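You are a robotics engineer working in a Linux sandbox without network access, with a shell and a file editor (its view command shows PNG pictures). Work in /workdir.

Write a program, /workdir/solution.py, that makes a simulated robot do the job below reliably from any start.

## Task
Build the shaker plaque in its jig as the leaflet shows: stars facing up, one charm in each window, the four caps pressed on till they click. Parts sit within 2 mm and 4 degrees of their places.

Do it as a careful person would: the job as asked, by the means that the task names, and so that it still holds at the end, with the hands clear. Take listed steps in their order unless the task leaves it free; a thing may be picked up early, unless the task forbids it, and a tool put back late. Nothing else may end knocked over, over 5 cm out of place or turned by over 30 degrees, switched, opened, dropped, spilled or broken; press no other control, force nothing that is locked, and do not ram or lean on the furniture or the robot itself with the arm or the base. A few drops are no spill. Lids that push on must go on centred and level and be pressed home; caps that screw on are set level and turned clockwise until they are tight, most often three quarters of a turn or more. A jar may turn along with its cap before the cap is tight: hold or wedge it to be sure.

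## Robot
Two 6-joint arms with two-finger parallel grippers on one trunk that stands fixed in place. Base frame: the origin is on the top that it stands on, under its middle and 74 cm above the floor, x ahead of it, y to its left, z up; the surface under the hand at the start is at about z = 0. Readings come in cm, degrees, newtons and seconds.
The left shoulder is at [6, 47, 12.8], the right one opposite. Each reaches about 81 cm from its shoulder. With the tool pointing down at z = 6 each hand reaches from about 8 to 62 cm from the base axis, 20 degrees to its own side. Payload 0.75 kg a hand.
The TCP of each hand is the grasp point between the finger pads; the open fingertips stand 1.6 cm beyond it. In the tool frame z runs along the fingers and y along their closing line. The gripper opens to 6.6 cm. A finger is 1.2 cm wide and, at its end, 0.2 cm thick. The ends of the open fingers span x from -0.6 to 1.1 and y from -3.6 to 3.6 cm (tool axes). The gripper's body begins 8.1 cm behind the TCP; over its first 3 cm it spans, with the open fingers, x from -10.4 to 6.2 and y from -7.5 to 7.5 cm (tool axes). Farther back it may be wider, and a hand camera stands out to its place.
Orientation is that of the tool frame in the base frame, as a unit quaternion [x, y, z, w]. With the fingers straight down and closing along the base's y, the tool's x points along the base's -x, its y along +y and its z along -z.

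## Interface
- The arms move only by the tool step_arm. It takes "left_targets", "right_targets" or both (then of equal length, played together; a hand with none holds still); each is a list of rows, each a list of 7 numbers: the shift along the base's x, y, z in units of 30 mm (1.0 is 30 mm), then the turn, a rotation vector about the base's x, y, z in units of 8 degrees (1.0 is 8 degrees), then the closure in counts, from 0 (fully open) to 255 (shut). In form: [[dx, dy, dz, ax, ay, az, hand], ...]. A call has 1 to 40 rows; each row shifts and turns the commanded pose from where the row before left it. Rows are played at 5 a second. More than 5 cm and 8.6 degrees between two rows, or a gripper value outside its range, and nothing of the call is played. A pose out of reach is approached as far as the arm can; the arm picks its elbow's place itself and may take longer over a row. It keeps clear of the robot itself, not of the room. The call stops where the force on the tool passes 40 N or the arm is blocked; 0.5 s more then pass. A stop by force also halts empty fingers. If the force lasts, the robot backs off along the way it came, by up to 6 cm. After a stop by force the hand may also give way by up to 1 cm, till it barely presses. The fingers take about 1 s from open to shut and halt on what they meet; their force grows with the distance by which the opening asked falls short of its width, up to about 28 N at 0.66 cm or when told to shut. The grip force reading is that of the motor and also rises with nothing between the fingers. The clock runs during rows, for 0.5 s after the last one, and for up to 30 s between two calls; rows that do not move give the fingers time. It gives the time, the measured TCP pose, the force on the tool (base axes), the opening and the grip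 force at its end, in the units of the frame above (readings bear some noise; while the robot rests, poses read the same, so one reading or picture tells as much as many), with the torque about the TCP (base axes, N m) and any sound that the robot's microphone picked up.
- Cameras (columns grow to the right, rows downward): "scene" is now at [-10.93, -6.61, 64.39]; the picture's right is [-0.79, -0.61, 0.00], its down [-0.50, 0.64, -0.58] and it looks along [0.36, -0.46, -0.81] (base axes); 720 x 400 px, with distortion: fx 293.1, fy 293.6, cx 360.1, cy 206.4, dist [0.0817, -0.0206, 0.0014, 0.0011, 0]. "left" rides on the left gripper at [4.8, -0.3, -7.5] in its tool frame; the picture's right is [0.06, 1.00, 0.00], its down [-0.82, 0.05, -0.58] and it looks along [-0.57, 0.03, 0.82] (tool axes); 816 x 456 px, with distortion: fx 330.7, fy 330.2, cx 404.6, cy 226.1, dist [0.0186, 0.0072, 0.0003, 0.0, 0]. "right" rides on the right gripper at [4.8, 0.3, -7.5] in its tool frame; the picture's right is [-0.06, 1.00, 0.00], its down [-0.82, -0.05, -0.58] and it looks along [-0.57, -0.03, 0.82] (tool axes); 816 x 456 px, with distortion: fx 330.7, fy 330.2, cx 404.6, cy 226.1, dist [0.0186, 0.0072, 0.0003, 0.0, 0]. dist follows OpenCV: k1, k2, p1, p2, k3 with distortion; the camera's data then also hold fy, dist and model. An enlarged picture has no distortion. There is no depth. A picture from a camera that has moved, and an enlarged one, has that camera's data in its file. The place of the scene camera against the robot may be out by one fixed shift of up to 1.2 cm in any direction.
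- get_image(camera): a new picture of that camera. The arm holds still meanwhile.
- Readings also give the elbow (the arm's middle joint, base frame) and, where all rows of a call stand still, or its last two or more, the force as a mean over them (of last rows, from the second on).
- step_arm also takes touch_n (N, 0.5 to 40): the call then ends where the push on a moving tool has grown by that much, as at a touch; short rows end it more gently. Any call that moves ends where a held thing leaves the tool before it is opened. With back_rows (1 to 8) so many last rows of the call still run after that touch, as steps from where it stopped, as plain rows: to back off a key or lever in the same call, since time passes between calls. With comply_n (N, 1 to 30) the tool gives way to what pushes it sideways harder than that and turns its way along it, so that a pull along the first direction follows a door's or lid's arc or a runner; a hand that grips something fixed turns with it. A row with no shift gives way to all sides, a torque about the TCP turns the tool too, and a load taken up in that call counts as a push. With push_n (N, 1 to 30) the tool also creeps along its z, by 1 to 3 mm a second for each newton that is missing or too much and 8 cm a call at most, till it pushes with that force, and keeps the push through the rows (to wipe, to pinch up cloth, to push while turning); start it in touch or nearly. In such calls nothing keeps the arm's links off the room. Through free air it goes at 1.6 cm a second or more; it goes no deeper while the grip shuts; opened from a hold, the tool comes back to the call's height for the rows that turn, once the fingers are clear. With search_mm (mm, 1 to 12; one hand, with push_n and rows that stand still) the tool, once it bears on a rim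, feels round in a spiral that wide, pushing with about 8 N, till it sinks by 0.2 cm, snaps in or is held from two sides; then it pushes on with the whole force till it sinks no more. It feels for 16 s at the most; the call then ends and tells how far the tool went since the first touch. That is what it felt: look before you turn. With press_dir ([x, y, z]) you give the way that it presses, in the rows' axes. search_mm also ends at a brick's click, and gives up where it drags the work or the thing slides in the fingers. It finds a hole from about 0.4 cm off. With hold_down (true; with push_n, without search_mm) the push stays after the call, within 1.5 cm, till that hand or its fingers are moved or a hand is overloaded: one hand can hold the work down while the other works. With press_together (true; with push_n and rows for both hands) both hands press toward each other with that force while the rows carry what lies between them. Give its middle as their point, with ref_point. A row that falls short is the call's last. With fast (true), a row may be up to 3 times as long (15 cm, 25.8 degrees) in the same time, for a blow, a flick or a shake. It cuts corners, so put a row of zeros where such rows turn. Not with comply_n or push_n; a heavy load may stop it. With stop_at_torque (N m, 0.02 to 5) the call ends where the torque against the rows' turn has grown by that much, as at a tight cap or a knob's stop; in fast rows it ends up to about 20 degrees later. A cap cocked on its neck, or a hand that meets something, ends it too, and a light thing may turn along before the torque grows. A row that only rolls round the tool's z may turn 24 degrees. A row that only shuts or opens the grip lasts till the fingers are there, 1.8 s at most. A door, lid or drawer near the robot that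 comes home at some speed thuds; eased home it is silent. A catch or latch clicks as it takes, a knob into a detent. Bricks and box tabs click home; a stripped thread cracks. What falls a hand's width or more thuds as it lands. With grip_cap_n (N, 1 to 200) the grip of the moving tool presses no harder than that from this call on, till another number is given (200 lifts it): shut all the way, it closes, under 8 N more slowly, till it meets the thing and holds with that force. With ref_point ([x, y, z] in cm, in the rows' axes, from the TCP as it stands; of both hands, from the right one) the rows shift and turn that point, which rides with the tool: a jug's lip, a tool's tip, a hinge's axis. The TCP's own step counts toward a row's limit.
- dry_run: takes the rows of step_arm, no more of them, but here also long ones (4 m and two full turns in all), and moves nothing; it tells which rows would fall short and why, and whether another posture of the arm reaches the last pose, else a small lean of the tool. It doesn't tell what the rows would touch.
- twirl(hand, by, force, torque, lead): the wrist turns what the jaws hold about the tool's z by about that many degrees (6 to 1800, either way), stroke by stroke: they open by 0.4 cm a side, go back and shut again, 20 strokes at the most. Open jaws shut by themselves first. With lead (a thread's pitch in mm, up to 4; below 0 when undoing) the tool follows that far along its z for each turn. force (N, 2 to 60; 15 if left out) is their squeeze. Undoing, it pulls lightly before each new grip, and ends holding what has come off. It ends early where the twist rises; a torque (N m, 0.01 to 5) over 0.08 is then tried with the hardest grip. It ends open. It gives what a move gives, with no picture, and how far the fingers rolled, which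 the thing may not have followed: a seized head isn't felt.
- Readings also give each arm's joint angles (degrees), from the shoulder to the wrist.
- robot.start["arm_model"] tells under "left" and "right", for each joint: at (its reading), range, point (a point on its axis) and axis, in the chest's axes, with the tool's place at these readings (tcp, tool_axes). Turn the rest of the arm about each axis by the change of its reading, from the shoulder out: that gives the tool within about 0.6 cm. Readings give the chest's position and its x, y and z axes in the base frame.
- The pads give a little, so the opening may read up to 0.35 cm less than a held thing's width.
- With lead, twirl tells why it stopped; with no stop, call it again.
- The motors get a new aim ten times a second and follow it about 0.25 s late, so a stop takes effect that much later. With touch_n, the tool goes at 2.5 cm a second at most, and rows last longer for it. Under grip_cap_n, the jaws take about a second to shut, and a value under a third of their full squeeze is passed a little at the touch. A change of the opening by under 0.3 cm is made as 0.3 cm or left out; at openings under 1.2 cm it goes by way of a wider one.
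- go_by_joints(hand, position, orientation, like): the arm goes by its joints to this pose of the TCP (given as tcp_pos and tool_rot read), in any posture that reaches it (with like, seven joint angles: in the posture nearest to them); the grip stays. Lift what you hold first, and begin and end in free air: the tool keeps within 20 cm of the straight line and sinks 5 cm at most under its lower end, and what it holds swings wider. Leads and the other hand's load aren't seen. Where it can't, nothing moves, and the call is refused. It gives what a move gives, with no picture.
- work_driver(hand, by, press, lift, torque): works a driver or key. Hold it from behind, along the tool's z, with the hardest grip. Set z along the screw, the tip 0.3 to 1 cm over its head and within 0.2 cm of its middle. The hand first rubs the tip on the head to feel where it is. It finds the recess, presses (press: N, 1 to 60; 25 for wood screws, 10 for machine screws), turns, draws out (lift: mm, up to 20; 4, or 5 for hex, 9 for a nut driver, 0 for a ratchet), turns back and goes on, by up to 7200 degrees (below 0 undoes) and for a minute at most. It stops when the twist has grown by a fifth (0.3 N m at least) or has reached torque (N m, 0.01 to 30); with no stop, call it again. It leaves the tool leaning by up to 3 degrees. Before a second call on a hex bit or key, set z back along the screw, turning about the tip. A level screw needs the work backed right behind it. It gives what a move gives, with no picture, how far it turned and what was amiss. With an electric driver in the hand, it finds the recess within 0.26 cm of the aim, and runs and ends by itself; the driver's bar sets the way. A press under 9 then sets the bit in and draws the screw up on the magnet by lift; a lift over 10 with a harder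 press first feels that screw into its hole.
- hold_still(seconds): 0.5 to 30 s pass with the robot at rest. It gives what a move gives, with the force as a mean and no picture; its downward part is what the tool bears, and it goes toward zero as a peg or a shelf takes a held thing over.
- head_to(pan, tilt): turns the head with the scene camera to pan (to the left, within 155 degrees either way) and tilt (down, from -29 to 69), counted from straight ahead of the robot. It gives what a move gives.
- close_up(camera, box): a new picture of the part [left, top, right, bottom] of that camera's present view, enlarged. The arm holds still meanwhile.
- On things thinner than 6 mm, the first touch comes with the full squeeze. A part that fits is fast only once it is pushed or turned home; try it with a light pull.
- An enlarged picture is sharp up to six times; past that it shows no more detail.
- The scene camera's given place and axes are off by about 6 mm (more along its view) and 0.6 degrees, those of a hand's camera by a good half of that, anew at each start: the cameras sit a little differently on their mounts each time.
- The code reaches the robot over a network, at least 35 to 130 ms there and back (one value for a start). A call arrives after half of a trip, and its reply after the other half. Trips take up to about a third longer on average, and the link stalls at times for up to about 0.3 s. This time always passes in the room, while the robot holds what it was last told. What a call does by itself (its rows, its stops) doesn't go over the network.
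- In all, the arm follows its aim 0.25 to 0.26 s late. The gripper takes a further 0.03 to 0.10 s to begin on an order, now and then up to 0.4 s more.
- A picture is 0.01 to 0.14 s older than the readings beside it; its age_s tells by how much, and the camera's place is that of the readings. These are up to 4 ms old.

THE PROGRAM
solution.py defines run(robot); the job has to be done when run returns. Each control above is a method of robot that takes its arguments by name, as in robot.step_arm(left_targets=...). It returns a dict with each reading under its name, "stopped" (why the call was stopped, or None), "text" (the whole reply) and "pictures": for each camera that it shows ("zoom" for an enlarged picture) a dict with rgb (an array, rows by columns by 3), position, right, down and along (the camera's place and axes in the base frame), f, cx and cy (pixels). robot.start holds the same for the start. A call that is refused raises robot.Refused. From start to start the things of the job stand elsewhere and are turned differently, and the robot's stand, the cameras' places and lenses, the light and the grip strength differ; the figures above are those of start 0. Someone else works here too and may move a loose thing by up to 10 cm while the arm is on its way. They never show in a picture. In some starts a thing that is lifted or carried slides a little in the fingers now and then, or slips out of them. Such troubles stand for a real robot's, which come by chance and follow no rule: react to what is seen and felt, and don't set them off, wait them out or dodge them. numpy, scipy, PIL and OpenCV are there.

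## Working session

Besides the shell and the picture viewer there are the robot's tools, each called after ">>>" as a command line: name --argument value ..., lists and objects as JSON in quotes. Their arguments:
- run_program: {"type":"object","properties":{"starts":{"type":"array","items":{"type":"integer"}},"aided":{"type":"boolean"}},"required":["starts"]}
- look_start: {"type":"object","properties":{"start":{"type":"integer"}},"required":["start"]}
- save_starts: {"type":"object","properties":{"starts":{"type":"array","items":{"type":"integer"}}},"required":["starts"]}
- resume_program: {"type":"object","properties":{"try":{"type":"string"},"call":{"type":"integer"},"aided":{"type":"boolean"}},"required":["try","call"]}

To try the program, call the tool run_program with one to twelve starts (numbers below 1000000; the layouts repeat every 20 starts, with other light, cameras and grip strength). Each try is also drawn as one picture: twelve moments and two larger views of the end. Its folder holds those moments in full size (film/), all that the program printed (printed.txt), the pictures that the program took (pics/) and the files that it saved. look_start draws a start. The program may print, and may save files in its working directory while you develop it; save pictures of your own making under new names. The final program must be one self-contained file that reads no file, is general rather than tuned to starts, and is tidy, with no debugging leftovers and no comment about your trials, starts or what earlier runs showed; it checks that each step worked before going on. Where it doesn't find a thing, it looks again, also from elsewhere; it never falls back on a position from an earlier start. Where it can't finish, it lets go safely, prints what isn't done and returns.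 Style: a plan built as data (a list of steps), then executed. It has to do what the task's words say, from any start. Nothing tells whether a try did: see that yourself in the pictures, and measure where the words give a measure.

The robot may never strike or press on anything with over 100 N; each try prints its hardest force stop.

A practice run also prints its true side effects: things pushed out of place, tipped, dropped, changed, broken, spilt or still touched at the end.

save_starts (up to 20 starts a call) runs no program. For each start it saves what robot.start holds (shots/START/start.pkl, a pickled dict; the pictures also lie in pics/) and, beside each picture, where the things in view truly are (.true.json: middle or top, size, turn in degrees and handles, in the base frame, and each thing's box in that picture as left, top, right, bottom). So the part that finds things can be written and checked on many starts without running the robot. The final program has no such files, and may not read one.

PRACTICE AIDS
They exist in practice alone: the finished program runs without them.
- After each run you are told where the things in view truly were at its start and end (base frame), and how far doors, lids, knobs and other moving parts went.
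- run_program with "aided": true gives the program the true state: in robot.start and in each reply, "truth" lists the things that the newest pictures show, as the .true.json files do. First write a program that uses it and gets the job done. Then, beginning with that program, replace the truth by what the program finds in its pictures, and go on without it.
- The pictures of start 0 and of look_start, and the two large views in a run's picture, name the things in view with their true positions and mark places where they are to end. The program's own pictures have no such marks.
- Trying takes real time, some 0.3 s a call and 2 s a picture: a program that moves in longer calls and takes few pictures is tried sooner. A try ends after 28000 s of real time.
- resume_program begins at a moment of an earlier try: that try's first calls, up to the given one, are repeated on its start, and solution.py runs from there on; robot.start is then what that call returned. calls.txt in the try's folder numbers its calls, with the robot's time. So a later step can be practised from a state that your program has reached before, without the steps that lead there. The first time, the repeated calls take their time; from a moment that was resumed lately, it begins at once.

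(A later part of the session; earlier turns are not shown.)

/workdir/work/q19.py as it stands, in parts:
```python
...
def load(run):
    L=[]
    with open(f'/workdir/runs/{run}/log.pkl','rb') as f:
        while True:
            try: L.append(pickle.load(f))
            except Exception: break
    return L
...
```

```bash
cd /workdir && sed -n 451,886p src/4_job.py; cat build.sh final.sh work/dev.py work/m1.py
```

```text
    def look_again(self, part):
        """Measures a part at the place where it was last seen or put."""
        sighting = self.measure(part, self.leads[part][0])
        if sighting is None:
            raise Setback(f"the {part.name} is not where it should be")
        self.leads[part][0] = sighting.place
        return sighting

    def look_at_posts(self, yaw):
        arm, plaque = self.arm, self.plaque
        arm.travel(viewpoint(JIG, plaque.jig, yaw), TRAVEL_HEIGHT)
        wide = arm.look()
        ends = [apply(plaque.jig, raised(rectangle(5, 9, x), 3)) for x in (-8, 8)]
        views = [wide] + [arm.zoom(wide, end) for end in ends]
        fit = plaque.fit(views, plaque.jig, (0.1, 0.1, 0.1, 0.2, 0.2, 0.3), (0.3, 0.15, 0.08, 0.05))
        note("posts", fit.agreement, fit.values)
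        if fit.agreement.min() > 0.4:
            plaque.back = fit.poses[1]

    def look_past_load(self, around):
        """A wide and an enlarged view, without the parts that the load hides."""
        wide = self.arm.look()
        views = [wide, self.arm.zoom(wide, around)]
        for view in views:
            view.cover(apply(view.hand @ self.load.held, self.load.part.corners()), 0.05)
        return views

    def in_hand(self):
        """Measures the part in the fingers. Returns how far it has moved since it was last measured."""
        arm, load = self.arm, self.load
        part = load.part
        wide = arm.look()
        guess = wide.hand @ load.held
        if part.is_layer:
            spread = (0.3, 0.2, 0.15, 1.5, 2, 1.5)
            ends = [apply(guess, raised(rectangle(6, 6.5, x), 0)) for x in (-6, 6)]
            views = [wide] + [arm.zoom(wide, end) for end in ends if wide.shows(wide.pixels(end)).any()
                              and apply(inverse(wide.hand), end)[:, 0].mean() < 4]
        else:
            spread = (0.15, 0.15, 0.1, 1.5, 1.5, 0.01) if part is CAP else (0.15, 0.15, 0.08, 0.5, 0.5, 6)
            views = [arm.zoom(wide, apply(guess, part.corners() * 1.7))]

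        def settled(fit):
            return fit.poses[0] if part.symmetry else aligned(part, fit.poses[0], guess)

        def moves(fit):
            return apply(settled(fit), part.corners()) - apply(guess, part.corners())

        reaches = (0.45, 0.25, 0.15, 0.08, 0.04)
        fits = [fit_pose(views, part.edges, guess, spread, reaches[first:]) for first in (0, 2)]
        if max(fit.agreement[0] for fit in fits) < 0.8:
            slid = [wide.hand @ twist((x, 0, z, 0, pitch, 0)) @ load.held
                    for x in (-0.5, 0, 0.5) for z in (0, 0.3) for pitch in (-24, -12, -5, 0, 5, 12, 24)]
            fits += [fit_pose(views, part.edges, T, 2 * np.array(spread), reaches) for T in slid]
        fit = max(fits, key=lambda fit: fit.agreement[0] - 0.15 * np.abs(moves(fit)).max() / max(part.radius / 2, 1))
        note("in hand", part.name, fit.agreement, gap(settled(fit), guess), arm.opening)
        if fit.agreement[0] < 0.5:
            raise Setback(f"the {part.name} does not sit right in the fingers")
        load.held = inverse(wide.hand) @ settled(fit)
        return np.linalg.norm(moves(fit)[:, :2], axis=1).max()

    # -- handling parts

    def risk(self, hand, points):
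        """A cost for the gripper's points coming near the leaflets or into the jig."""
        return 40 * self.room.intrusion(apply(hand, GRIPPER_BODY)) + 1000 * self.plaque.clash(apply(hand, points))

    def choose_grip(self, part, sighting):
        """The grip that the arm can reach and that keeps best clear of other things, or None."""
        arm, place = self.arm, sighting.place
        liked = arm.kinematics.bearing(place[:3, 3])
        if part.is_layer:
            liked = THREADING_YAW[part] + wrap(yaw_of(place) - yaw_of(self.plaque.jig), 180)
        grips = toppled_grips(part, place) if is_toppled(place) and not part.is_layer else GRIPS[part]
        swept = {width: gripper_points(width, opening) for width, opening in {(g.width, g.opening) for g in grips}}

        def cost(grip):
            hand = place @ grip.hand
            crowding = 0 if part.is_layer else sighting.crowding(hand, grip.width)
            tried = sum(distance(hand, T) < 1.5 and abs(wrap(arm.yaw_at(hand) - arm.yaw_at(T), 180)) < 35
                        for T in self.failed_grips)
            points = swept[grip.width] if sighting.chart else GRIPPER_BODY
            clashes, is_tight = (self.plaque.clash(apply(hand, points), margin) > 0.3 for margin in (0.1, 0.35))
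            return clashes, (grip.cost + abs(wrap(arm.yaw_at(hand) - liked)) + 4 * tilt_of(hand @ FLIP)
                             + 80 * is_tight + 600 * crowding + 1000 * tried + self.risk(hand, points))

        from_above = [grip for grip in grips if tilt_of(place @ grip.hand @ FLIP) < 52]
        grip = next((grip for grip in sorted(from_above, key=cost) if arm.may_go(place @ grip.hand)), None)
        if grip: note("grip", arm.yaw_at(place @ grip.hand), tilt_of(place @ grip.hand @ FLIP), grip.width, "cost", cost(grip), "clash", self.plaque.clash(apply(place @ grip.hand, swept[grip.width])))
        return grip

    def pick(self, part, sighting):
        arm = self.arm
        grip = self.choose_grip(part, sighting)
        if grip is None:
            raise Setback(f"the {part.name} is out of reach")
        place, hand = sighting.place, sighting.place @ grip.hand
        self.failed_grips.append(hand)
        approach = self.hovering(hand @ shift(z=-3 if part.is_layer else -2.5))
        arm.travel(approach, min(arm.goal[2, 3], TRAVEL_HEIGHT + 1))
        if not part.is_layer:
            place = self.look_again(part).place
            moved = part.middle(place) - part.middle(sighting.place)
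            roughly = part is CAP or is_toppled(place)
            tipped = abs(wrap(tilt_of(inverse(place) @ sighting.place), 360 if part is CAP else 180))
            turned = tipped if roughly else np.abs(gap(place, sighting.place)[3:]).max()
            if np.abs(moved).max() > 1 or turned > (60 if part is CAP else 25):
                raise Setback(f"the {part.name} has moved")
            hand = shift(*moved) @ hand if roughly else place @ grip.hand
        if grip in ACROSS:
            hand = shift(z=-np.clip(hand[2, 3] - self.plaque.ground(hand[None, :3, 3], 1.5)[0] - 0.1, 0, 0.3)) @ hand
        hand = shift(z=min(self.plaque.clash(apply(hand, gripper_points(grip.width, grip.opening))), 0.2)) @ hand
        arm.set_opening(grip.opening)
        arm.settle(arm.over(hand, 0.9 if part is SPACER or is_toppled(place) else 0.6), 0.1, 3 * part.is_layer)
        if arm.sink_to(hand[2, 3]) > 0.3:
            raise Setback(f"the fingers do not get down beside the {part.name}")
        note("at grip", gap(arm.hand, hand), arm.force)
        arm.set_opening(grip.clenched, 6)
        note("shut", arm.opening, arm.reply["right_grasp_force"], gap(arm.hand, hand))
        if not -grip.slack < arm.opening + 0.1 - grip.width < 0.35:
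            raise Setback(f"the fingers did not take hold of the {part.name}")
        self.failed_grips.pop()
        held = inverse(arm.hand) @ place
        held[1, 3] = inverse(grip.hand)[1, 3]
        self.load = Load(part, grip, held, arm.slips)
        self.homes.setdefault(part, self.leads[part].pop(0))
        lowest = apply(place, part.corners())[:, 2].min()
        arm.rise(arm.goal[2, 3] + max(CARRY_HEIGHT - lowest, 1.5), speed=6)

    def carry(self, place, height, yaw):
        """Brings the load over a place. Returns the place, turned so that the hand's yaw comes near this one."""
        arm, load = self.arm, self.load
        points = gripper_points(load.grip.width, load.grip.width + 1.2)

        def cost(place):
            hand = place @ inverse(load.held)
            return abs(wrap(arm.yaw_at(hand) - yaw)) + self.risk(hand, points if load.part is CAP else GRIPPER_BODY)

        places = sorted((place @ turn((0, 0, angle)) for angle in range(0, 360, load.part.symmetry or 15)), key=cost)
        place = next((T for T in places if arm.may_go(T @ inverse(load.held))), None)
        if place is None:
            raise Setback(f"the {load.part.name} cannot be placed from this grip")
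        arm.travel(shift(z=height) @ place @ inverse(load.held), arm.goal[2, 3])
        self.in_hand()
        return place

    def line_up(self, place, clearance, tolerance):
        """Holds the load still over a place, and makes sure that it has not slid meanwhile."""
        arm, load = self.arm, self.load
        for _ in range(4):
            if tilt_of(arm.hand @ load.held) > 20:
                break
            arm.settle(arm.over(place @ inverse(load.held), clearance), tolerance, 7 * load.part.is_layer)
            if self.in_hand() < tolerance + 0.03:
                return
        raise Setback(f"the {load.part.name} does not hold steady in the fingers")

    def lower(self, z):
        """Sinks until the load's underside is at this height. Returns how far above it the load stays."""
        arm = self.arm
        return arm.sink_to(arm.hand[2, 3] + z - (arm.hand @ self.load.held)[2, 3])

    def release(self, place, room, height):
        """Lets go of the load at a place, at first opening by this much only, and rises to a height."""
        arm, load = self.arm, self.load
        self.load = None
        self.leads[load.part].insert(0, place)
        arm.set_opening(load.grip.width + room, 5)
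        arm.rise(height, speed=6)
        arm.set_opening(FULL_OPENING)

    def set_down(self):
        """Puts a layer back, and a small part on the bare table, as upright as the wrist allows."""
        arm, load = self.arm, self.load
        points = gripper_points(load.grip.width, load.grip.opening)
        if load.part.is_layer:
            place = aligned(load.part, level(self.homes[load.part]), arm.hand @ load.held)
            hand = shift(z=0.05) @ place @ inverse(load.held)
        else:
            bulk = np.vstack([points, apply(load.held, load.part.corners())])
            hands = [pointing_down(self.room.spare_place(), yaw, lean) for yaw in ROUND for lean in SETTING_LEANS]
            hands = [shift(z=0.1 - apply(T, bulk)[:, 2].min()) @ T for T in hands]
            hands.sort(key=lambda T: 5 * tilt_of(T @ load.held) + tilt_of(T @ FLIP) + self.risk(T, points)
                       + 0.2 * abs(arm.yaw_at(T) - arm.yaw_at(arm.goal)))
            hand = next(filter(arm.may_go, hands), hands[0])
        note("set down", hand[:3, 3], arm.yaw_at(hand), tilt_of(hand @ FLIP), tilt_of(hand @ load.held))
        arm.rise(CARRY_HEIGHT + 1.5, speed=4)
        arm.travel(shift(z=2) @ hand, CARRY_HEIGHT + 1.5)
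        try:
            arm.settle(arm.over(hand, 0.5), 0.25)
            arm.sink_to(hand[2, 3])
        finally:
            self.release(hand @ load.held if load.part.is_layer else shift(*hand[:2, 3]), 1.6, TRAVEL_HEIGHT)

    def stand_up(self, part, sighting):
        """Brings a toppled cap onto its open end, or a charm that stands on edge onto its face."""
        for _ in range(5):
            if not is_toppled(sighting.place):
                return sighting
            self.pick(part, sighting)
            self.set_down()
            sighting = self.find(part)
        raise Setback(f"the {part.name} does not come upright")

    def push_down(self, point, forces):
        """Presses on a point with the shut fingertips."""
        arm = self.arm
        hand = pointing_down(point + 0.2 * UP, arm.yaw_at(arm.goal))
        arm.travel(shift(z=1.5) @ hand, TRAVEL_HEIGHT)
        arm.set_opening(0, 6)
        arm.settle(arm.over(hand, 0.4), 0.12)
        arm.sink(0.45)
        arm.press(forces)
        arm.rise(TRAVEL_HEIGHT)
        arm.set_opening(FULL_OPENING)

    def recover(self):
        """Sets down what the fingers hold, and lifts the open hand clear."""
        arm, load = self.arm, self.load
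        arm.play([arm.aim] * 3)
        if load and arm.slips == load.slips_before and arm.is_pinching():
            self.set_down()
        elif load:
            place = level(arm.hand @ load.held)
            below = self.plaque.ground(place[None, :3, 3], 1.5 if load.part.is_layer else 0)[0]
            place[2, 3] = min(place[2, 3], POST_TOP) if below and load.part.is_layer else below
            self.leads[load.part].insert(0, place)
            self.load = None
        if arm.is_pinching():
            arm.set_opening(arm.opening + 1.0)
        arm.rise(TRAVEL_HEIGHT)
        arm.set_opening(FULL_OPENING)

    # -- the leaflet's steps

    def lay(self, layer):
        """Threads a layer onto the posts, and presses it down if it hangs on them."""
        plaque, yaw = self.plaque, THREADING_YAW[layer]

        def inspect():
            self.arm.travel(viewpoint(layer, plaque.seat(layer), yaw), TRAVEL_HEIGHT)
            return self.look_again(layer).place

        self.look_at_posts(yaw)
        sighting = self.find(layer)
        place = sighting.place
        if not plaque.is_on_posts(layer, place):
            self.pick(layer, sighting)
            self.thread(yaw)
            place = inspect()
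        if plaque.is_on_posts(layer, place) and not plaque.is_seated(layer, place):
            self.push_down(max(apply(place, np.vstack(SIDES) + layer.height * UP), key=lambda p: p[2]), (5, 10, 14))
            place = inspect()
        note("laid", gap(aligned(layer, place, plaque.seat(layer)), plaque.seat(layer)))
        if not plaque.is_seated(layer, place):
            raise Setback(f"the {layer.name} does not lie flat on the posts")
        plaque.layers.append(layer)

    def thread(self, yaw):
        arm, load = self.arm, self.load
        layer, seat = load.part, self.plaque.seat(load.part)
        entry = self.carry(self.plaque.back @ shift(z=POST_TOP - 0.1), 1.3, yaw)
        self.line_up(entry, 0.45, 0.06)
        short = self.lower(entry[2, 3] - 0.35)
        note("entered", short, gap(arm.hand @ load.held, entry), arm.force)
        if short > 0.3:
            raise Setback(f"the {layer.name} did not go over the posts")
        fingertips = inverse(load.held)[2, 3]
        lowest = seat[2, 3] + max(0.05 - fingertips, 0.1)
        arm.move(shift(z=lowest - entry[2, 3]) @ entry @ inverse(load.held), speed=2.5)
        self.in_hand()
        miss = gap(aligned(layer, arm.hand @ load.held, seat), seat)
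        note("down", miss, arm.force)
        if np.abs(miss[:2]).max() > 0.4 or miss[2] > 0.9 or np.abs(miss[3:]).max() > 3:
            raise Setback(f"the {layer.name} did not slide down the posts")
        self.release(seat, 1.2, TRAVEL_HEIGHT)

    def put_in(self, charm):
        """Puts a charm into the middle of its window."""
        window = self.plaque.seat(SPACER) @ shift(CHARMS[charm])
        sighting = self.find(charm)
        if not is_in_window(sighting.place, window):
            self.pick(charm, self.stand_up(charm, sighting))
            self.drop_into(window)
            sighting = self.look_again(charm)
        for pushes_left in range(6, -1, -1):
            window = self.plaque.seated_pose(SPACER, sighting.views) @ shift(CHARMS[charm])
            place, window = sighting.place, aligned(charm, window, sighting.place)
            miss = gap(place, window)
            note("placed", miss, truth_near(place, "charm"))
            if not is_in_window(place, window):
                raise Setback(f"the {charm.name} is not in its window")
            lies_flat = miss[2] < 0.3 and tilt_of(place) < 8
            if lies_flat and (np.linalg.norm(miss[:2]) < 0.16 or not pushes_left):
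                break
            if not pushes_left:
                raise Setback(f"the {charm.name} does not lie flat in its window")
            self.slide(charm, place, window)
            sighting = self.look_again(charm)
        if np.linalg.norm(miss[:2]) > 0.2 or abs(miss[5]) > 4:
            print(f"The {charm.name} lies in its window, {np.linalg.norm(miss[:2]):.1f} cm off the middle"
                  f" and turned by {abs(miss[5]):.0f} degrees.")

    def check_charms(self):
        """Makes sure that all charms still lie in their windows before these are covered."""
        for charm in CHARMS:
            self.arm.travel(viewpoint(SPACER, self.plaque.seat(SPACER), 90), TRAVEL_HEIGHT)
            window = self.plaque.seat(SPACER) @ shift(CHARMS[charm])
            sighting = self.measure(charm, window)
            if sighting is None or distance(sighting.place, window) > 0.3 or tilt_of(sighting.place) > 8:
                self.put_in(charm)

    def drop_into(self, window):
        arm, load = self.arm, self.load
        place = self.carry(window, 3.6, arm.yaw_at(arm.goal))
        views = self.look_past_load(apply(window, raised(rectangle(7, 7), SPACER.height)))
        place = self.plaque.seated_pose(SPACER, views) @ inverse(self.plaque.seat(SPACER)) @ place
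        fingertips = inverse(load.held)[2, 3] - tip_drop(tilt_of(load.held @ FLIP))
        over = shift(z=SPACER.height + 0.15 - fingertips) @ place
        for tolerance in (0.08, 0.1, 0.12, np.inf):
            self.line_up(over, 0.65, 0.06)
            short = self.lower(over[2, 3])
            note("at window", gap(arm.hand @ load.held, place), arm.force)
            if distance(arm.hand @ load.held, place) < tolerance and short > -2 * tolerance:
                break
            arm.sink(-1.1)
        self.release(place, 0.45, self.plaque.top + 3)

    def slide(self, charm, place, window):
        """Moves a charm towards the middle of its window with the shut fingertips: by its rim if it lies flat."""
        arm = self.arm
        way = (window[:3, 3] - charm.middle(place)) * (1, 1, 0)
        bearing = arm.kinematics.bearing(place[:3, 3])
        if tilt_of(place) < 8:
            yaw, point = best_push(charm, flat(*place[:2, 3], window[2, 3], yaw_of(place)), window)
            sign = 1 if abs(wrap(yaw - bearing)) < 90 else -1
            hand = pointing_down(point, bearing + wrap(yaw - bearing, 180), sign * PUSHING_LEAN) @ shift(-0.2 * sign)
            way, depth = heading(yaw) * (way @ heading(yaw)), 0.05
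            note("hook", yaw, point - place[:3, 3], way, apply(hand, [(0.5, 0, 0), (-0.5, 0, 0)]).ravel())
        else:
            hand = pointing_down(apply(place, (0, 0, charm.height + tip_drop(tilt_of(place)))), bearing)
            depth = 0.35
        arm.travel(shift(z=2.5) @ hand, TRAVEL_HEIGHT)
        arm.set_opening(0, 6)
        arm.settle(arm.over(hand, 0.6), 0.08)
        arm.sink_to(hand[2, 3] - depth)
        arm.drag(way)
        arm.sink(-1)
        self.leads[charm][0] = flat(*place[:2, 3] + way[:2], window[2, 3], yaw_of(place))
        arm.rise(self.plaque.top + 3)
        arm.set_opening(FULL_OPENING)

    def cap_post(self, index):
        """Puts a cap on a post and presses it home."""
        plaque = self.plaque
        sighting = self.find(CAP)
        if plaque.post_under(sighting.place) != index:
            self.pick(CAP, self.stand_up(CAP, sighting))
            self.fit_cap(index)
            sighting = self.look_again(CAP)
            if plaque.post_under(sighting.place) != index:
                raise Setback("the cap did not stay on the post")
        self.press_home(flat(*sighting.place[:2, 3], plaque.top, 0))
        plaque.caps.append(self.leads[CAP].pop(0))
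        self.clicks_before = self.arm.clicks

    def fit_cap(self, index):
        arm, plaque = self.arm, self.plaque
        for along, across in CAP_AIMS:
            tip = self.carry(plaque.back @ shift(*POSTS[index], POST_TOP), 3.2, arm.yaw_at(arm.goal))
            views = self.look_past_load(apply(tip, raised(circle(0.8), -0.3)))
            entry = aligned(CAP, plaque.post_tip(index, views), tip)
            bearing = arm.kinematics.bearing(entry[:3, 3])
            self.line_up(shift(*along * heading(bearing) + across * heading(bearing + 90)) @ entry, 0.4, 0.035)
            short = self.lower(entry[2, 3] - 0.35)
            note("entered", short, gap(arm.hand @ self.load.held, entry), arm.force, truth_near(entry))
            if short < 0.2 and self.in_hand() < 0.15:
                break
            arm.sink(-1.2)
        else:
            raise Setback("the cap did not go over the post")
        self.clicks_before = arm.clicks
        self.lower(plaque.top + 0.25)
        self.release(entry @ shift(z=plaque.top + 0.15 - POST_TOP), 1.2, TRAVEL_HEIGHT)

    def press_home(self, place):
        """Presses a cap firmly from above, and harder for as long as it has not clicked."""
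        arm = self.arm
        harder = (27, 31, 35) if arm.clicks == self.clicks_before else ()
        self.push_down(apply(place, (0, 0, CAP.height)), (8, 14, 19, 23, *harder))
        note("cap", arm.clicks - self.clicks_before, truth_near(place))
        if arm.clicks == self.clicks_before:
            raise Setback("the cap did not click")

    # -- running the plan

    def attempt(self, step, arguments):
        """Carries out a step, starting it anew after a setback. Returns whether it is done."""
        for _ in range(ATTEMPTS):
            try:
                if self.upset:
                    self.recover()
                self.upset = False
                step(self, *arguments)
                return True
            except (Setback, self.robot.Refused, np.linalg.LinAlgError) as trouble:
                print(f"Setback: {trouble}")
                note("SETBACK", trouble)
                self.upset = True
        return False


PLAN = [
    ("clear the view", Job.clear_view),
    ("survey the table", Job.survey),
    ("calibrate the arm", Job.calibrate),
    ("lay the starry board", Job.lay, BOARD),
    ("lay the spacer frame", Job.lay, SPACER),
    *[(f"put in the {charm.name}", Job.put_in, charm) for charm in CHARMS],
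    ("check the charms", Job.check_charms),
    ("lay the clear pane", Job.lay, PANE),
    ("lay the front frame", Job.lay, FRONT),
    *[(f"press on cap {index + 1}", Job.cap_post, index) for index in range(len(POSTS))],
]


def run(robot):
    job = Job(robot)
    for index, (_, step, *arguments) in enumerate(PLAN):
        if not job.attempt(step, arguments):
            print("Not done: " + "; ".join(name for name, *_ in PLAN[index:]) + ".")
            break
    else:
        print("The plaque is built.")
    job.attempt(Job.park, ())
#!/bin/bash
# usage: build.sh [trailers...]
cd /workdir
python - "$@" <<'PY'
import sys,glob
s='\n\n'.join(open(f).read().rstrip('\n')+'\n' for f in sorted(glob.glob('src/[0-9]_*.py')))
for t in sys.argv[1:]: s+=open('work/'+t+'.py').read()
open('solution.py','w').write(s); compile(s,'s','exec'); print(len(s.splitlines()),'lines')
PY
#!/bin/bash
cd /workdir
python - <<'PY'
import glob,re,ast,collections
s='\n\n'.join(open(f).read().rstrip('\n')+'\n' for f in sorted(glob.glob('src/[0-9]_*.py')))
s=''.join(l for l in s.splitlines(True) if not re.match(r'\s*(if .*: )?note\(',l))
assert 'note(' not in s and 'truth' not in s
open('solution.py','w').write(s); t=ast.parse(s); print(len(s.splitlines()),'lines')
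for i,l in enumerate(s.splitlines(),1):
    if len(l)>120: print('long',i,len(l))
words=collections.Counter(re.findall(r'[A-Za-z_]\w*',s))
names=set()
for n in ast.walk(t):
    if isinstance(n,(ast.FunctionDef,ast.ClassDef)): names.add(n.name)
    if isinstance(n,ast.Name) and isinstance(n.ctx,ast.Store): names.add(n.id)
    if isinstance(n,ast.Attribute) and isinstance(n.ctx,ast.Store): names.add(n.attr)
print('used once:',[n for n in names if words[n]==1])
for f in ast.walk(t):
    if isinstance(f,ast.FunctionDef):
        st={n.id for n in ast.walk(f) if isinstance(n,ast.Name) and isinstance(n.ctx,ast.Store)}|{a.arg for a in f.args.args}
        ld={n.id for n in ast.walk(f) if isinstance(n,ast.Name) and isinstance(n.ctx,ast.Load)}
        if st-ld-{'_','self'}: print('unused local',f.name,st-ld-{'_','self'})
PY


# ================================================================ development trailer
import pickle as _pickle, os as _os, time as _time, traceback as _tb
np.set_printoptions(precision=2, suppress=True, linewidth=200)
_LOG, _NOTES, _STATE = [], open("notes.txt", "w"), {"pic": 0, "t": 0}
def note(*a):
    print(len(_LOG), f"{_STATE['t']:.0f}s", *[f"{x:.2f}" if isinstance(x, float) else x for x in a], file=_NOTES, flush=True)
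def truth_near(T, name="cap"):
    tr = _STATE.get("truth") or []
    tr = tr["things"] if isinstance(tr, dict) else tr
    c = [t for t in tr if name in t["name"]]
    if not c: return None
    t = min(c, key=lambda t: np.hypot(*(np.array(t["centre"][:2]) - T[:2, 3])))
    return np.array(t["centre"]), {k: v for k, v in t.items() if "tilt" in k}
def _pack(r):
    r = dict(r)
    if r.get("pictures"):
        r["pictures"] = {k: dict(p, rgb=cv2.imencode(".png", np.asarray(p["rgb"]), [cv2.IMWRITE_PNG_COMPRESSION, 1])[1]) for k, p in r["pictures"].items()}
    return r
class _Spy:
    def __init__(s, robot):
        s._r, s.start, s.Refused = robot, robot.start, robot.Refused
        s._f = open("log.pkl", "wb"); _pickle.dump(("start", {}, _pack(robot.start)), s._f)
    def __getattr__(s, name):
        def call(**k):
            r = getattr(s._r, name)(**k)
            _LOG.append(name); _pickle.dump((name, k, _pack(r)), s._f); s._f.flush()
            _STATE["t"] = r.get("time_s", _STATE["t"])
            if r.get("truth"): _STATE["truth"] = r["truth"]
            if r.get("stopped"): note("STOPPED", r["stopped"])
            if r.get("heard"): note("SOUND", r["heard"])
            if name == "step_arm" and ("reach" in r["text"][:400] or "short" in r["text"][:400]): note("TEXT", r["text"][:200])
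            return r
        return call
_PARTS = {p.name: p for p in (JIG, BOARD, SPACER, PANE, FRONT, STAR, HEART, DISC, CAP)}
class _P(_pickle.Pickler):
    def persistent_id(s, o):
        if isinstance(o, Part): return "part:" + o.name
        if isinstance(o, _Spy): return "robot"
        if isinstance(o, type) and o.__module__ == Job.__module__: return "class:" + o.__name__
def _dump(o):
    if isinstance(o, Part): return ("part", o.name)
    if isinstance(o, _Spy): return ("robot",)
    if type(o).__module__ == Job.__module__: return ("obj", type(o).__name__, _dump(vars(o)))
    if isinstance(o, dict): return ("dict", [(_dump(k), _dump(v)) for k, v in o.items() if not (isinstance(k, str) and k == "pictures")])
    if isinstance(o, (list, tuple, set)): return ("seq", type(o), [_dump(v) for v in o])
    return ("raw", o)
def _load(d, robot):
    if d[0] == "part": return _PARTS[d[1]]
    if d[0] == "robot": return robot
    if d[0] == "obj":
        o = object.__new__(globals()[d[1]]); vars(o).update(_load(d[2], robot)); return o
    if d[0] == "dict": return {_load(k, robot): _load(v, robot) for k, v in d[1]}
    if d[0] == "seq": return d[1](_load(v, robot) for v in d[2])
    return d[1]
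def _wrap(k, step):
    def wrapped(job, *a):
        if not _os.path.exists(f"state{k}.pkl"): _pickle.dump(_dump(job), open(f"state{k}.pkl", "wb"))
        _pickle.dump(_dump(job), open(f"state{k}_{len(_LOG)}.pkl", "wb"))
        note("=====", k, step.__name__, *[getattr(x, "name", x) for x in a], "t", _STATE["t"])
        return step(job, *a)
    wrapped.__name__, wrapped.__doc__ = step.__name__, step.__doc__
    return wrapped
PLAN[:] = [(name, _wrap(k, step), *a) for k, (name, step, *a) in enumerate(PLAN)]
_run = run
def run(robot):
    try:
        _run(_Spy(robot))
    except Exception:
        note(_tb.format_exc()); raise
import sys,cv2,numpy as np,glob
run=sys.argv[1]; ims=[]
for n in sys.argv[2:]:
    f=glob.glob(f'/workdir/runs/{run}/pics/{int(n):03d}_*.png')[0]
    im=cv2.resize(cv2.imread(f),(500,280)); cv2.putText(im,n,(5,22),0,0.7,(0,255,255),2); ims.append(im)
while len(ims)%4: ims.append(ims[0]*0)
cv2.imwrite('/workdir/work/v.png',np.vstack([np.hstack(ims[i:i+4]) for i in range(0,len(ims),4)]))
```

```bash
cd /workdir && ls runs/043_start239/pics/*.png | xargs -n1 basename | tr '\n' ' '; echo; head -c 600 runs/043_start239/calls.txt; echo; cat work/resume.py; cat work/resume.txt
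```

```text
000_left.png 000_right.png 000_scene.png 003_scene.png 004_zoom.png 005_zoom.png 006_zoom.png 007_zoom.png 010_right.png 012_right.png 015_right.png 018_right.png 020_right.png 023_right.png 026_right.png 029_right.png 030_zoom.png 031_zoom.png 034_right.png 050_right.png 051_zoom.png 056_right.png 057_zoom.png 061_right.png 062_zoom.png 068_right.png 071_right.png 072_zoom.png 073_zoom.png 076_right.png 090_right.png 091_zoom.png 092_zoom.png 098_right.png 099_zoom.png 100_zoom.png 103_right.png 104_zoom.png 105_zoom.png 111_right.png 115_right.png 116_zoom.png 119_right.png 120_zoom.png 132_right.png 133_zoom.png 134_right.png 135_zoom.png 139_right.png 140_zoom.png 145_right.png 146_zoom.png 151_right.png 152_zoom.png 156_right.png 157_zoom.png 160_right.png 161_zoom.png 173_right.png 174_zoom.png 175_right.png 176_zoom.png 182_right.png 183_zoom.png 189_right.png 190_zoom.png 194_right.png 195_zoom.png 198_right.png 199_zoom.png 210_right.png 211_zoom.png 212_right.png 213_zoom.png 217_right.png 218_zoom.png 224_right.png 225_zoom.png 227_right.png 228_zoom.png 230_right.png 231_zoom.png 234_right.png 235_zoom.png 237_right.png 238_zoom.png 239_zoom.png 242_right.png 254_right.png 255_zoom.png 259_right.png 260_zoom.png 263_right.png 264_zoom.png 269_right.png 271_right.png 272_zoom.png 273_zoom.png 277_right.png 290_right.png 291_zoom.png 296_right.png 297_zoom.png 300_right.png 301_zoom.png 307_right.png 310_right.png 311_zoom.png 314_right.png 315_zoom.png 325_right.png 326_zoom.png 327_right.png 328_zoom.png 336_right.png 337_zoom.png 340_right.png 341_zoom.png 346_right.png 347_zoom.png 362_right.png 363_zoom.png 366_right.png 367_zoom.png 377_right.png 378_zoom.png 379_right.png 380_zoom.png 386_right.png 387_zoom.png 390_right.png 391_zoom.png 396_right.png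 397_zoom.png 411_right.png 412_zoom.png 415_right.png 416_zoom.png 427_right.png 428_zoom.png 429_right.png 430_zoom.png 436_right.png 437_zoom.png 439_right.png 440_zoom.png 446_right.png 447_zoom.png 461_right.png 462_zoom.png 465_right.png 466_zoom.png 477_right.png 478_zoom.png 479_right.png 480_zoom.png 484_right.png 485_zoom.png 488_right.png 489_zoom.png 495_right.png 496_zoom.png 
1 2.2 s step_arm
2 3.3 s head_to
3 3.4 s get_image
4 3.4 s close_up
5 3.5 s close_up
6 3.5 s close_up
7 3.6 s close_up
8 12.3 s step_arm
9 12.4 s get_image
10 14.8 s step_arm
11 14.9 s get_image
12 18.2 s step_arm
13 18.2 s get_image
14 23.2 s step_arm
15 23.2 s get_image
16 26.8 s step_arm
17 26.8 s get_image
18 29.4 s step_arm
19 29.5 s get_image
20 34.6 s step_arm
21 34.7 s get_image
22 42.3 s step_arm
23 42.3 s get_image
24 42.4 s close_up
25 42.5 s close_up
26 42.6 s dry_run
27 45.0 s step_arm
28 45.1 s get_image
29 45.3 s dry_run
30 47.8 s step_arm
31 49.2 s step_arm
32 52.5 s step_arm
3

_RUN, _STEP, _END = open("/workdir/work/resume.txt").read().split()
PLAN[:] = PLAN[int(_STEP.split("_")[0]):int(_END)]
def Job(robot, _J=Job):
    globals()["Job"] = _J
    job = _load(_pickle.load(open(f"/workdir/runs/{_RUN}/state{_STEP}.pkl", "rb")), robot)
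    vars(job).setdefault("failed_grips", []); vars(job).setdefault("homes", {}); vars(job.arm).setdefault("slips", 0)
    return job
039_start216 13_440 14
```

```bash
cd /workdir && ./build.sh dev && cat > work/t1.py <<'E'
import sys,pickle,numpy as np
def log(run):
    f=open(f'/workdir/runs/{run}/log.pkl','rb'); out=[]
    while True:
        try: out.append(pickle.load(f))
        except EOFError: return out
if __name__=='__main__':
  for run in sys.argv[1:]:
    L=log(run); last={}
    print('##',run)
    for i,(n,k,r) in enumerate(L):
        tr=r.get('truth')
        if not tr: continue
        tr=tr['things'] if isinstance(tr,dict) else tr
        for t in tr:
            if any(w in t['name'] for w in ('charm','spacer','starry','plaque back')):
                v=tuple(t['centre'])+(t.get('turn',t.get('yaw_deg',t.get('turn_deg'))),)
                if t['name'] not in last or np.abs(np.array(v[:3])-last[t['name']][:3]).max()>0.025:
                    if 2<v[2]<3.1: print(i,n,round(r['time_s']) if 'time_s' in r else '',t['name'],v)
                    last[t['name']]=np.array(v[:3])
E
ls runs | tail -40; python - <<'E'
import sys; sys.path.insert(0,'/workdir/work')
from t1 import log
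import glob
run=sorted(glob.glob('/workdir/runs/04[0-2]*/log.pkl'))[-1].split('/')[-2]
L=log(run); print(run); tr=L[0][2]['truth']; tr=tr['things'] if isinstance(tr,dict) else tr
print([t for t in tr if 'star c' in t['name']])
E
```

```text
1977 lines
036_start1073
036_start1078
037_start1073
038_start210
038_start211
038_start212
038_start213
038_start214
038_start215
038_start216
038_start217
038_start218
038_start219
039_start215
039_start216
040_start216
041_start302
041_start306
041_start309
041_start312
041_start318
041_start319
042_start1084
042_start1087
042_start1090
042_start1093
042_start303
042_start311
042_start316
042_start317
043_start230
043_start231
043_start232
043_start233
043_start234
043_start235
043_start236
043_start237
043_start238
043_start239
042_start317
[{'name': 'yellow star charm', 'centre': [21.5, -25.6, 0.5], 'size': [2.4, 2.3, 0.9], 'yaw': -143.0, 'tilt': 0, 'foot_top_z': [0.0, 0.9]}]
```

>>> run_program --starts '[239,233,238]' --aided true

```text
start 239: the program ran to its end; ended at 792 s after 503 calls; force stops 0; side effects: none; picture: runs/044_start239/film.png
truly, at the start (base frame, cm): starry backing board middle [38.9, -23.2, 1.6], turned -90.0 degrees; thick spacer frame middle [20.9, -43.7, 1.9], turned -90.0 degrees; clear pane middle [29.9, -43.7, 1.6], turned -90.0 degrees; teal front frame middle [39.0, -44.5, 1.6], turned -90.0 degrees; yellow star charm middle [10.5, 1.1, 0.5], turned -145.0 degrees; red heart charm middle [15.5, -3.9, 0.5], turned -63.0 degrees; pink disc charm middle [25.1, -2.4, 0.5], turned 70.0 degrees; brass press cap middle [20.9, -7.2, 0.7], turned -151.0 degrees; brass press cap middle [17.4, -16.7, 0.7], turned 179.0 degrees; brass press cap middle [15.7, -9.8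, 0.7], turned 146.0 degrees; brass press cap middle [43.9, -33.3, 0.7], turned 11.0 degrees; keeper bar middle [38.9, 49.8, 0.5], turned -90.0 degrees; orange dotty washi roll middle [29.9, 44.3, 0.8], turned 127.0 degrees; teal dotty washi roll middle [29.9, 52.3, 0.8], turned -122.0 degrees; green dotty washi roll middle [21.9, 44.3, 0.8], turned -159.0 degrees; washi stand leaflet middle [58.3, 29.8, 13.3], turned -90.0 degrees
truly, at the end (base frame, cm): starry backing board middle [27.9, -23.2, 2.2], turned -90.0 degrees; thick spacer frame middle [27.9, -23.2, 2.8], turned -90.0 degrees; clear pane middle [27.9, -23.3, 3.5], turned -90.0 degrees; teal front frame middle [27.9, -23.2, 3.8], turned -90.0 degrees; yellow star charm middle [28.0, -19.4, 2.8], turned -162.0 degrees; red heart charm middle [27.8, -23.3, 2.8], turned -90.0 degrees; pink disc charm middle [27.9, -27.3, 2.8], turned 70.0 degrees; brass press cap middle [26.3, -30.2, 4.7], turned -151.0 degrees; brass press cap middle [29.4, -16.4, 4.7], turned 178.0 degrees; brass press cap middle [29.5, -30.2, 4.7], turned 146.0 degrees; brass press cap middle [26.2, -16.4, 4.7], turned 13.0 degrees; keeper bar middle [38.9, 49.8, 0.5], turned -90.0 degrees; orange dotty washi roll middle [29.9, 44.3, 0.8], turned 127.0 degrees; teal dotty washi roll middle [29.9, 52.3, 0.8], turned -122.0 degrees; green dotty washi roll middle [21.9, 44.3, 0.8], turned -159.0 degrees; washi stand leaflet middle [58.3, 29.8, 13.3], turned -90.0 degrees
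The plaque is built.

start 233: the program ran to its end; ended at 819 s after 512 calls; force stops 0; side effects: none; picture: runs/044_start233/film.png
truly, at the start (base frame, cm): starry backing board middle [38.6, -22.7, 1.6], turned -90.0 degrees; thick spacer frame middle [20.9, -43.7, 1.9], turned -90.0 degrees; clear pane middle [29.4, -44.4, 1.6], turned -87.0 degrees; teal front frame middle [38.9, -44.2, 1.6], turned -90.0 degrees; yellow star charm middle [24.3, 1.5, 0.5], turned -22.0 degrees; red heart charm middle [19.1, -3.0, 0.5], turned -106.0 degrees; pink disc charm middle [16.6, -15.8, 0.5], turned -89.0 degrees; brass press cap middle [37.1, -33.3, 0.7], turned 19.0 degrees; brass press cap middle [19.8, -25.5, 0.7], turned 140.0 degrees; brass press cap middle [18.1, 1.7, 0.7], turned 7.0 degrees; brass press cap middle [33.5, -4.4, 0.7], turned -43.0 degrees; keeper bar middle [38.9, 49.8, 0.5], turned -90.0 degrees; orange dotty washi roll middle [29.9, 44.3, 0.8], turned 127.0 degrees; washi stand leaflet middle [58.3, 29.8, 13.3], turned -90.0 degrees; iron stand base middle [28.9, 29.8, 5.1], turned -90.0 degrees; wooden spindle middle [39.9, 20.8, 3.7], turned 90.0 degrees
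truly, at the end (base frame, cm): starry backing board middle [27.9, -23.2, 2.2], turned -90.0 degrees; thick spacer frame middle [27.9, -23.2, 2.8], turned -90.0 degrees; clear pane middle [27.8, -23.2, 3.5], turned -90.0 degrees; teal front frame middle [27.9, -23.2, 3.8], turned -90.0 degrees; yellow star charm middle [27.9, -19.1, 2.8], turned -18.0 degrees; red heart charm middle [27.9, -23.1, 2.8], turned -90.0 degrees; pink disc charm middle [27.9, -27.2, 2.8], turned -89.0 degrees; brass press cap middle [26.2, -16.4, 4.7], turned 19.0 degrees; brass press cap middle [29.4, -16.4, 4.7], turned 140.0 degrees; brass press cap middle [29.5, -30.2, 4.7], turned 6.0 degrees; brass press cap middle [26.3, -30.2, 4.7], turned -43.0 degrees; keeper bar middle [38.9, 49.8, 0.5], turned -90.0 degrees; orange dotty washi roll middle [29.9, 44.3, 0.8], turned 127.0 degrees; green dotty washi roll middle [21.9, 44.3, 0.8], turned -159.0 degrees; washi stand leaflet middle [58.3, 29.8, 13.3], turned -90.0 degrees; iron stand base middle [28.9, 29.8, 5.1], turned -90.0 degrees
Setback: the star charm is not where it should be
The plaque is built.

start 238: the program ran to its end; ended at 747 s after 471 calls; force stops 0; side effects: none; picture: runs/044_start238/film.png
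truly, at the start (base frame, cm): starry backing board middle [38.6, -23.4, 1.6], turned -84.0 degrees; thick spacer frame middle [20.9, -43.7, 1.9], turned -90.0 degrees; clear pane middle [30.2, -43.3, 1.6], turned -93.0 degrees; teal front frame middle [39.5, -43.8, 1.6], turned -94.0 degrees; yellow star charm middle [8.3, -18.6, 0.5], turned -58.0 degrees; red heart charm middle [25.4, -6.4, 0.5], turned -61.0 degrees; pink disc charm middle [35.4, 6.6, 0.5], turned 95.0 degrees; brass press cap middle [32.9, -9.1, 0.7], turned -105.0 degrees; brass press cap middle [11.5, -28.2, 0.7], turned 141.0 degrees; brass press cap middle [12.1, -11.9, 0.7], turned 32.0 degrees; brass press cap middle [44.4, -24.5, 0.7], turned -48.0 degrees; keeper bar middle [38.9, 49.8, 0.5], turned -90.0 degrees; orange dotty washi roll middle [29.9, 44.3, 0.8], turned 127.0 degrees; teal dotty washi roll middle [29.9, 52.3, 0.8], turned -122.0 degrees; green dotty washi roll middle [21.9, 44.3, 0.8], turned -159.0 degrees; washi stand leaflet middle [58.3, 29.8, 13.3], turned -90.0 degrees
truly, at the end (base frame, cm): starry backing board middle [27.9, -23.2, 2.2], turned -90.0 degrees; thick spacer frame middle [27.8, -23.2, 2.8], turned -90.0 degrees; clear pane middle [27.8, -23.4, 3.5], turned -90.0 degrees; teal front frame middle [27.9, -23.3, 3.8], turned -90.0 degrees; yellow star charm middle [28.1, -19.2, 2.8], turned -90.0 degrees; red heart charm middle [27.9, -23.2, 2.8], turned -90.0 degrees; pink disc charm middle [27.9, -27.3, 2.8], turned 95.0 degrees; brass press cap middle [29.4, -16.4, 4.7], turned -109.0 degrees; brass press cap middle [26.3, -30.2, 4.7], turned 140.0 degrees; brass press cap middle [29.5, -30.2, 4.7], turned 31.0 degrees; brass press cap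 middle [26.2, -16.4, 4.7], turned -49.0 degrees; keeper bar middle [38.9, 49.8, 0.5], turned -90.0 degrees; orange dotty washi roll middle [29.9, 44.3, 0.8], turned 127.0 degrees; teal dotty washi roll middle [29.9, 52.3, 0.8], turned -122.0 degrees; green dotty washi roll middle [21.9, 44.3, 0.8], turned -159.0 degrees; washi stand leaflet middle [58.3, 29.8, 13.3], turned -90.0 degrees
Setback: the heart charm is not where it should be
The plaque is built.
```

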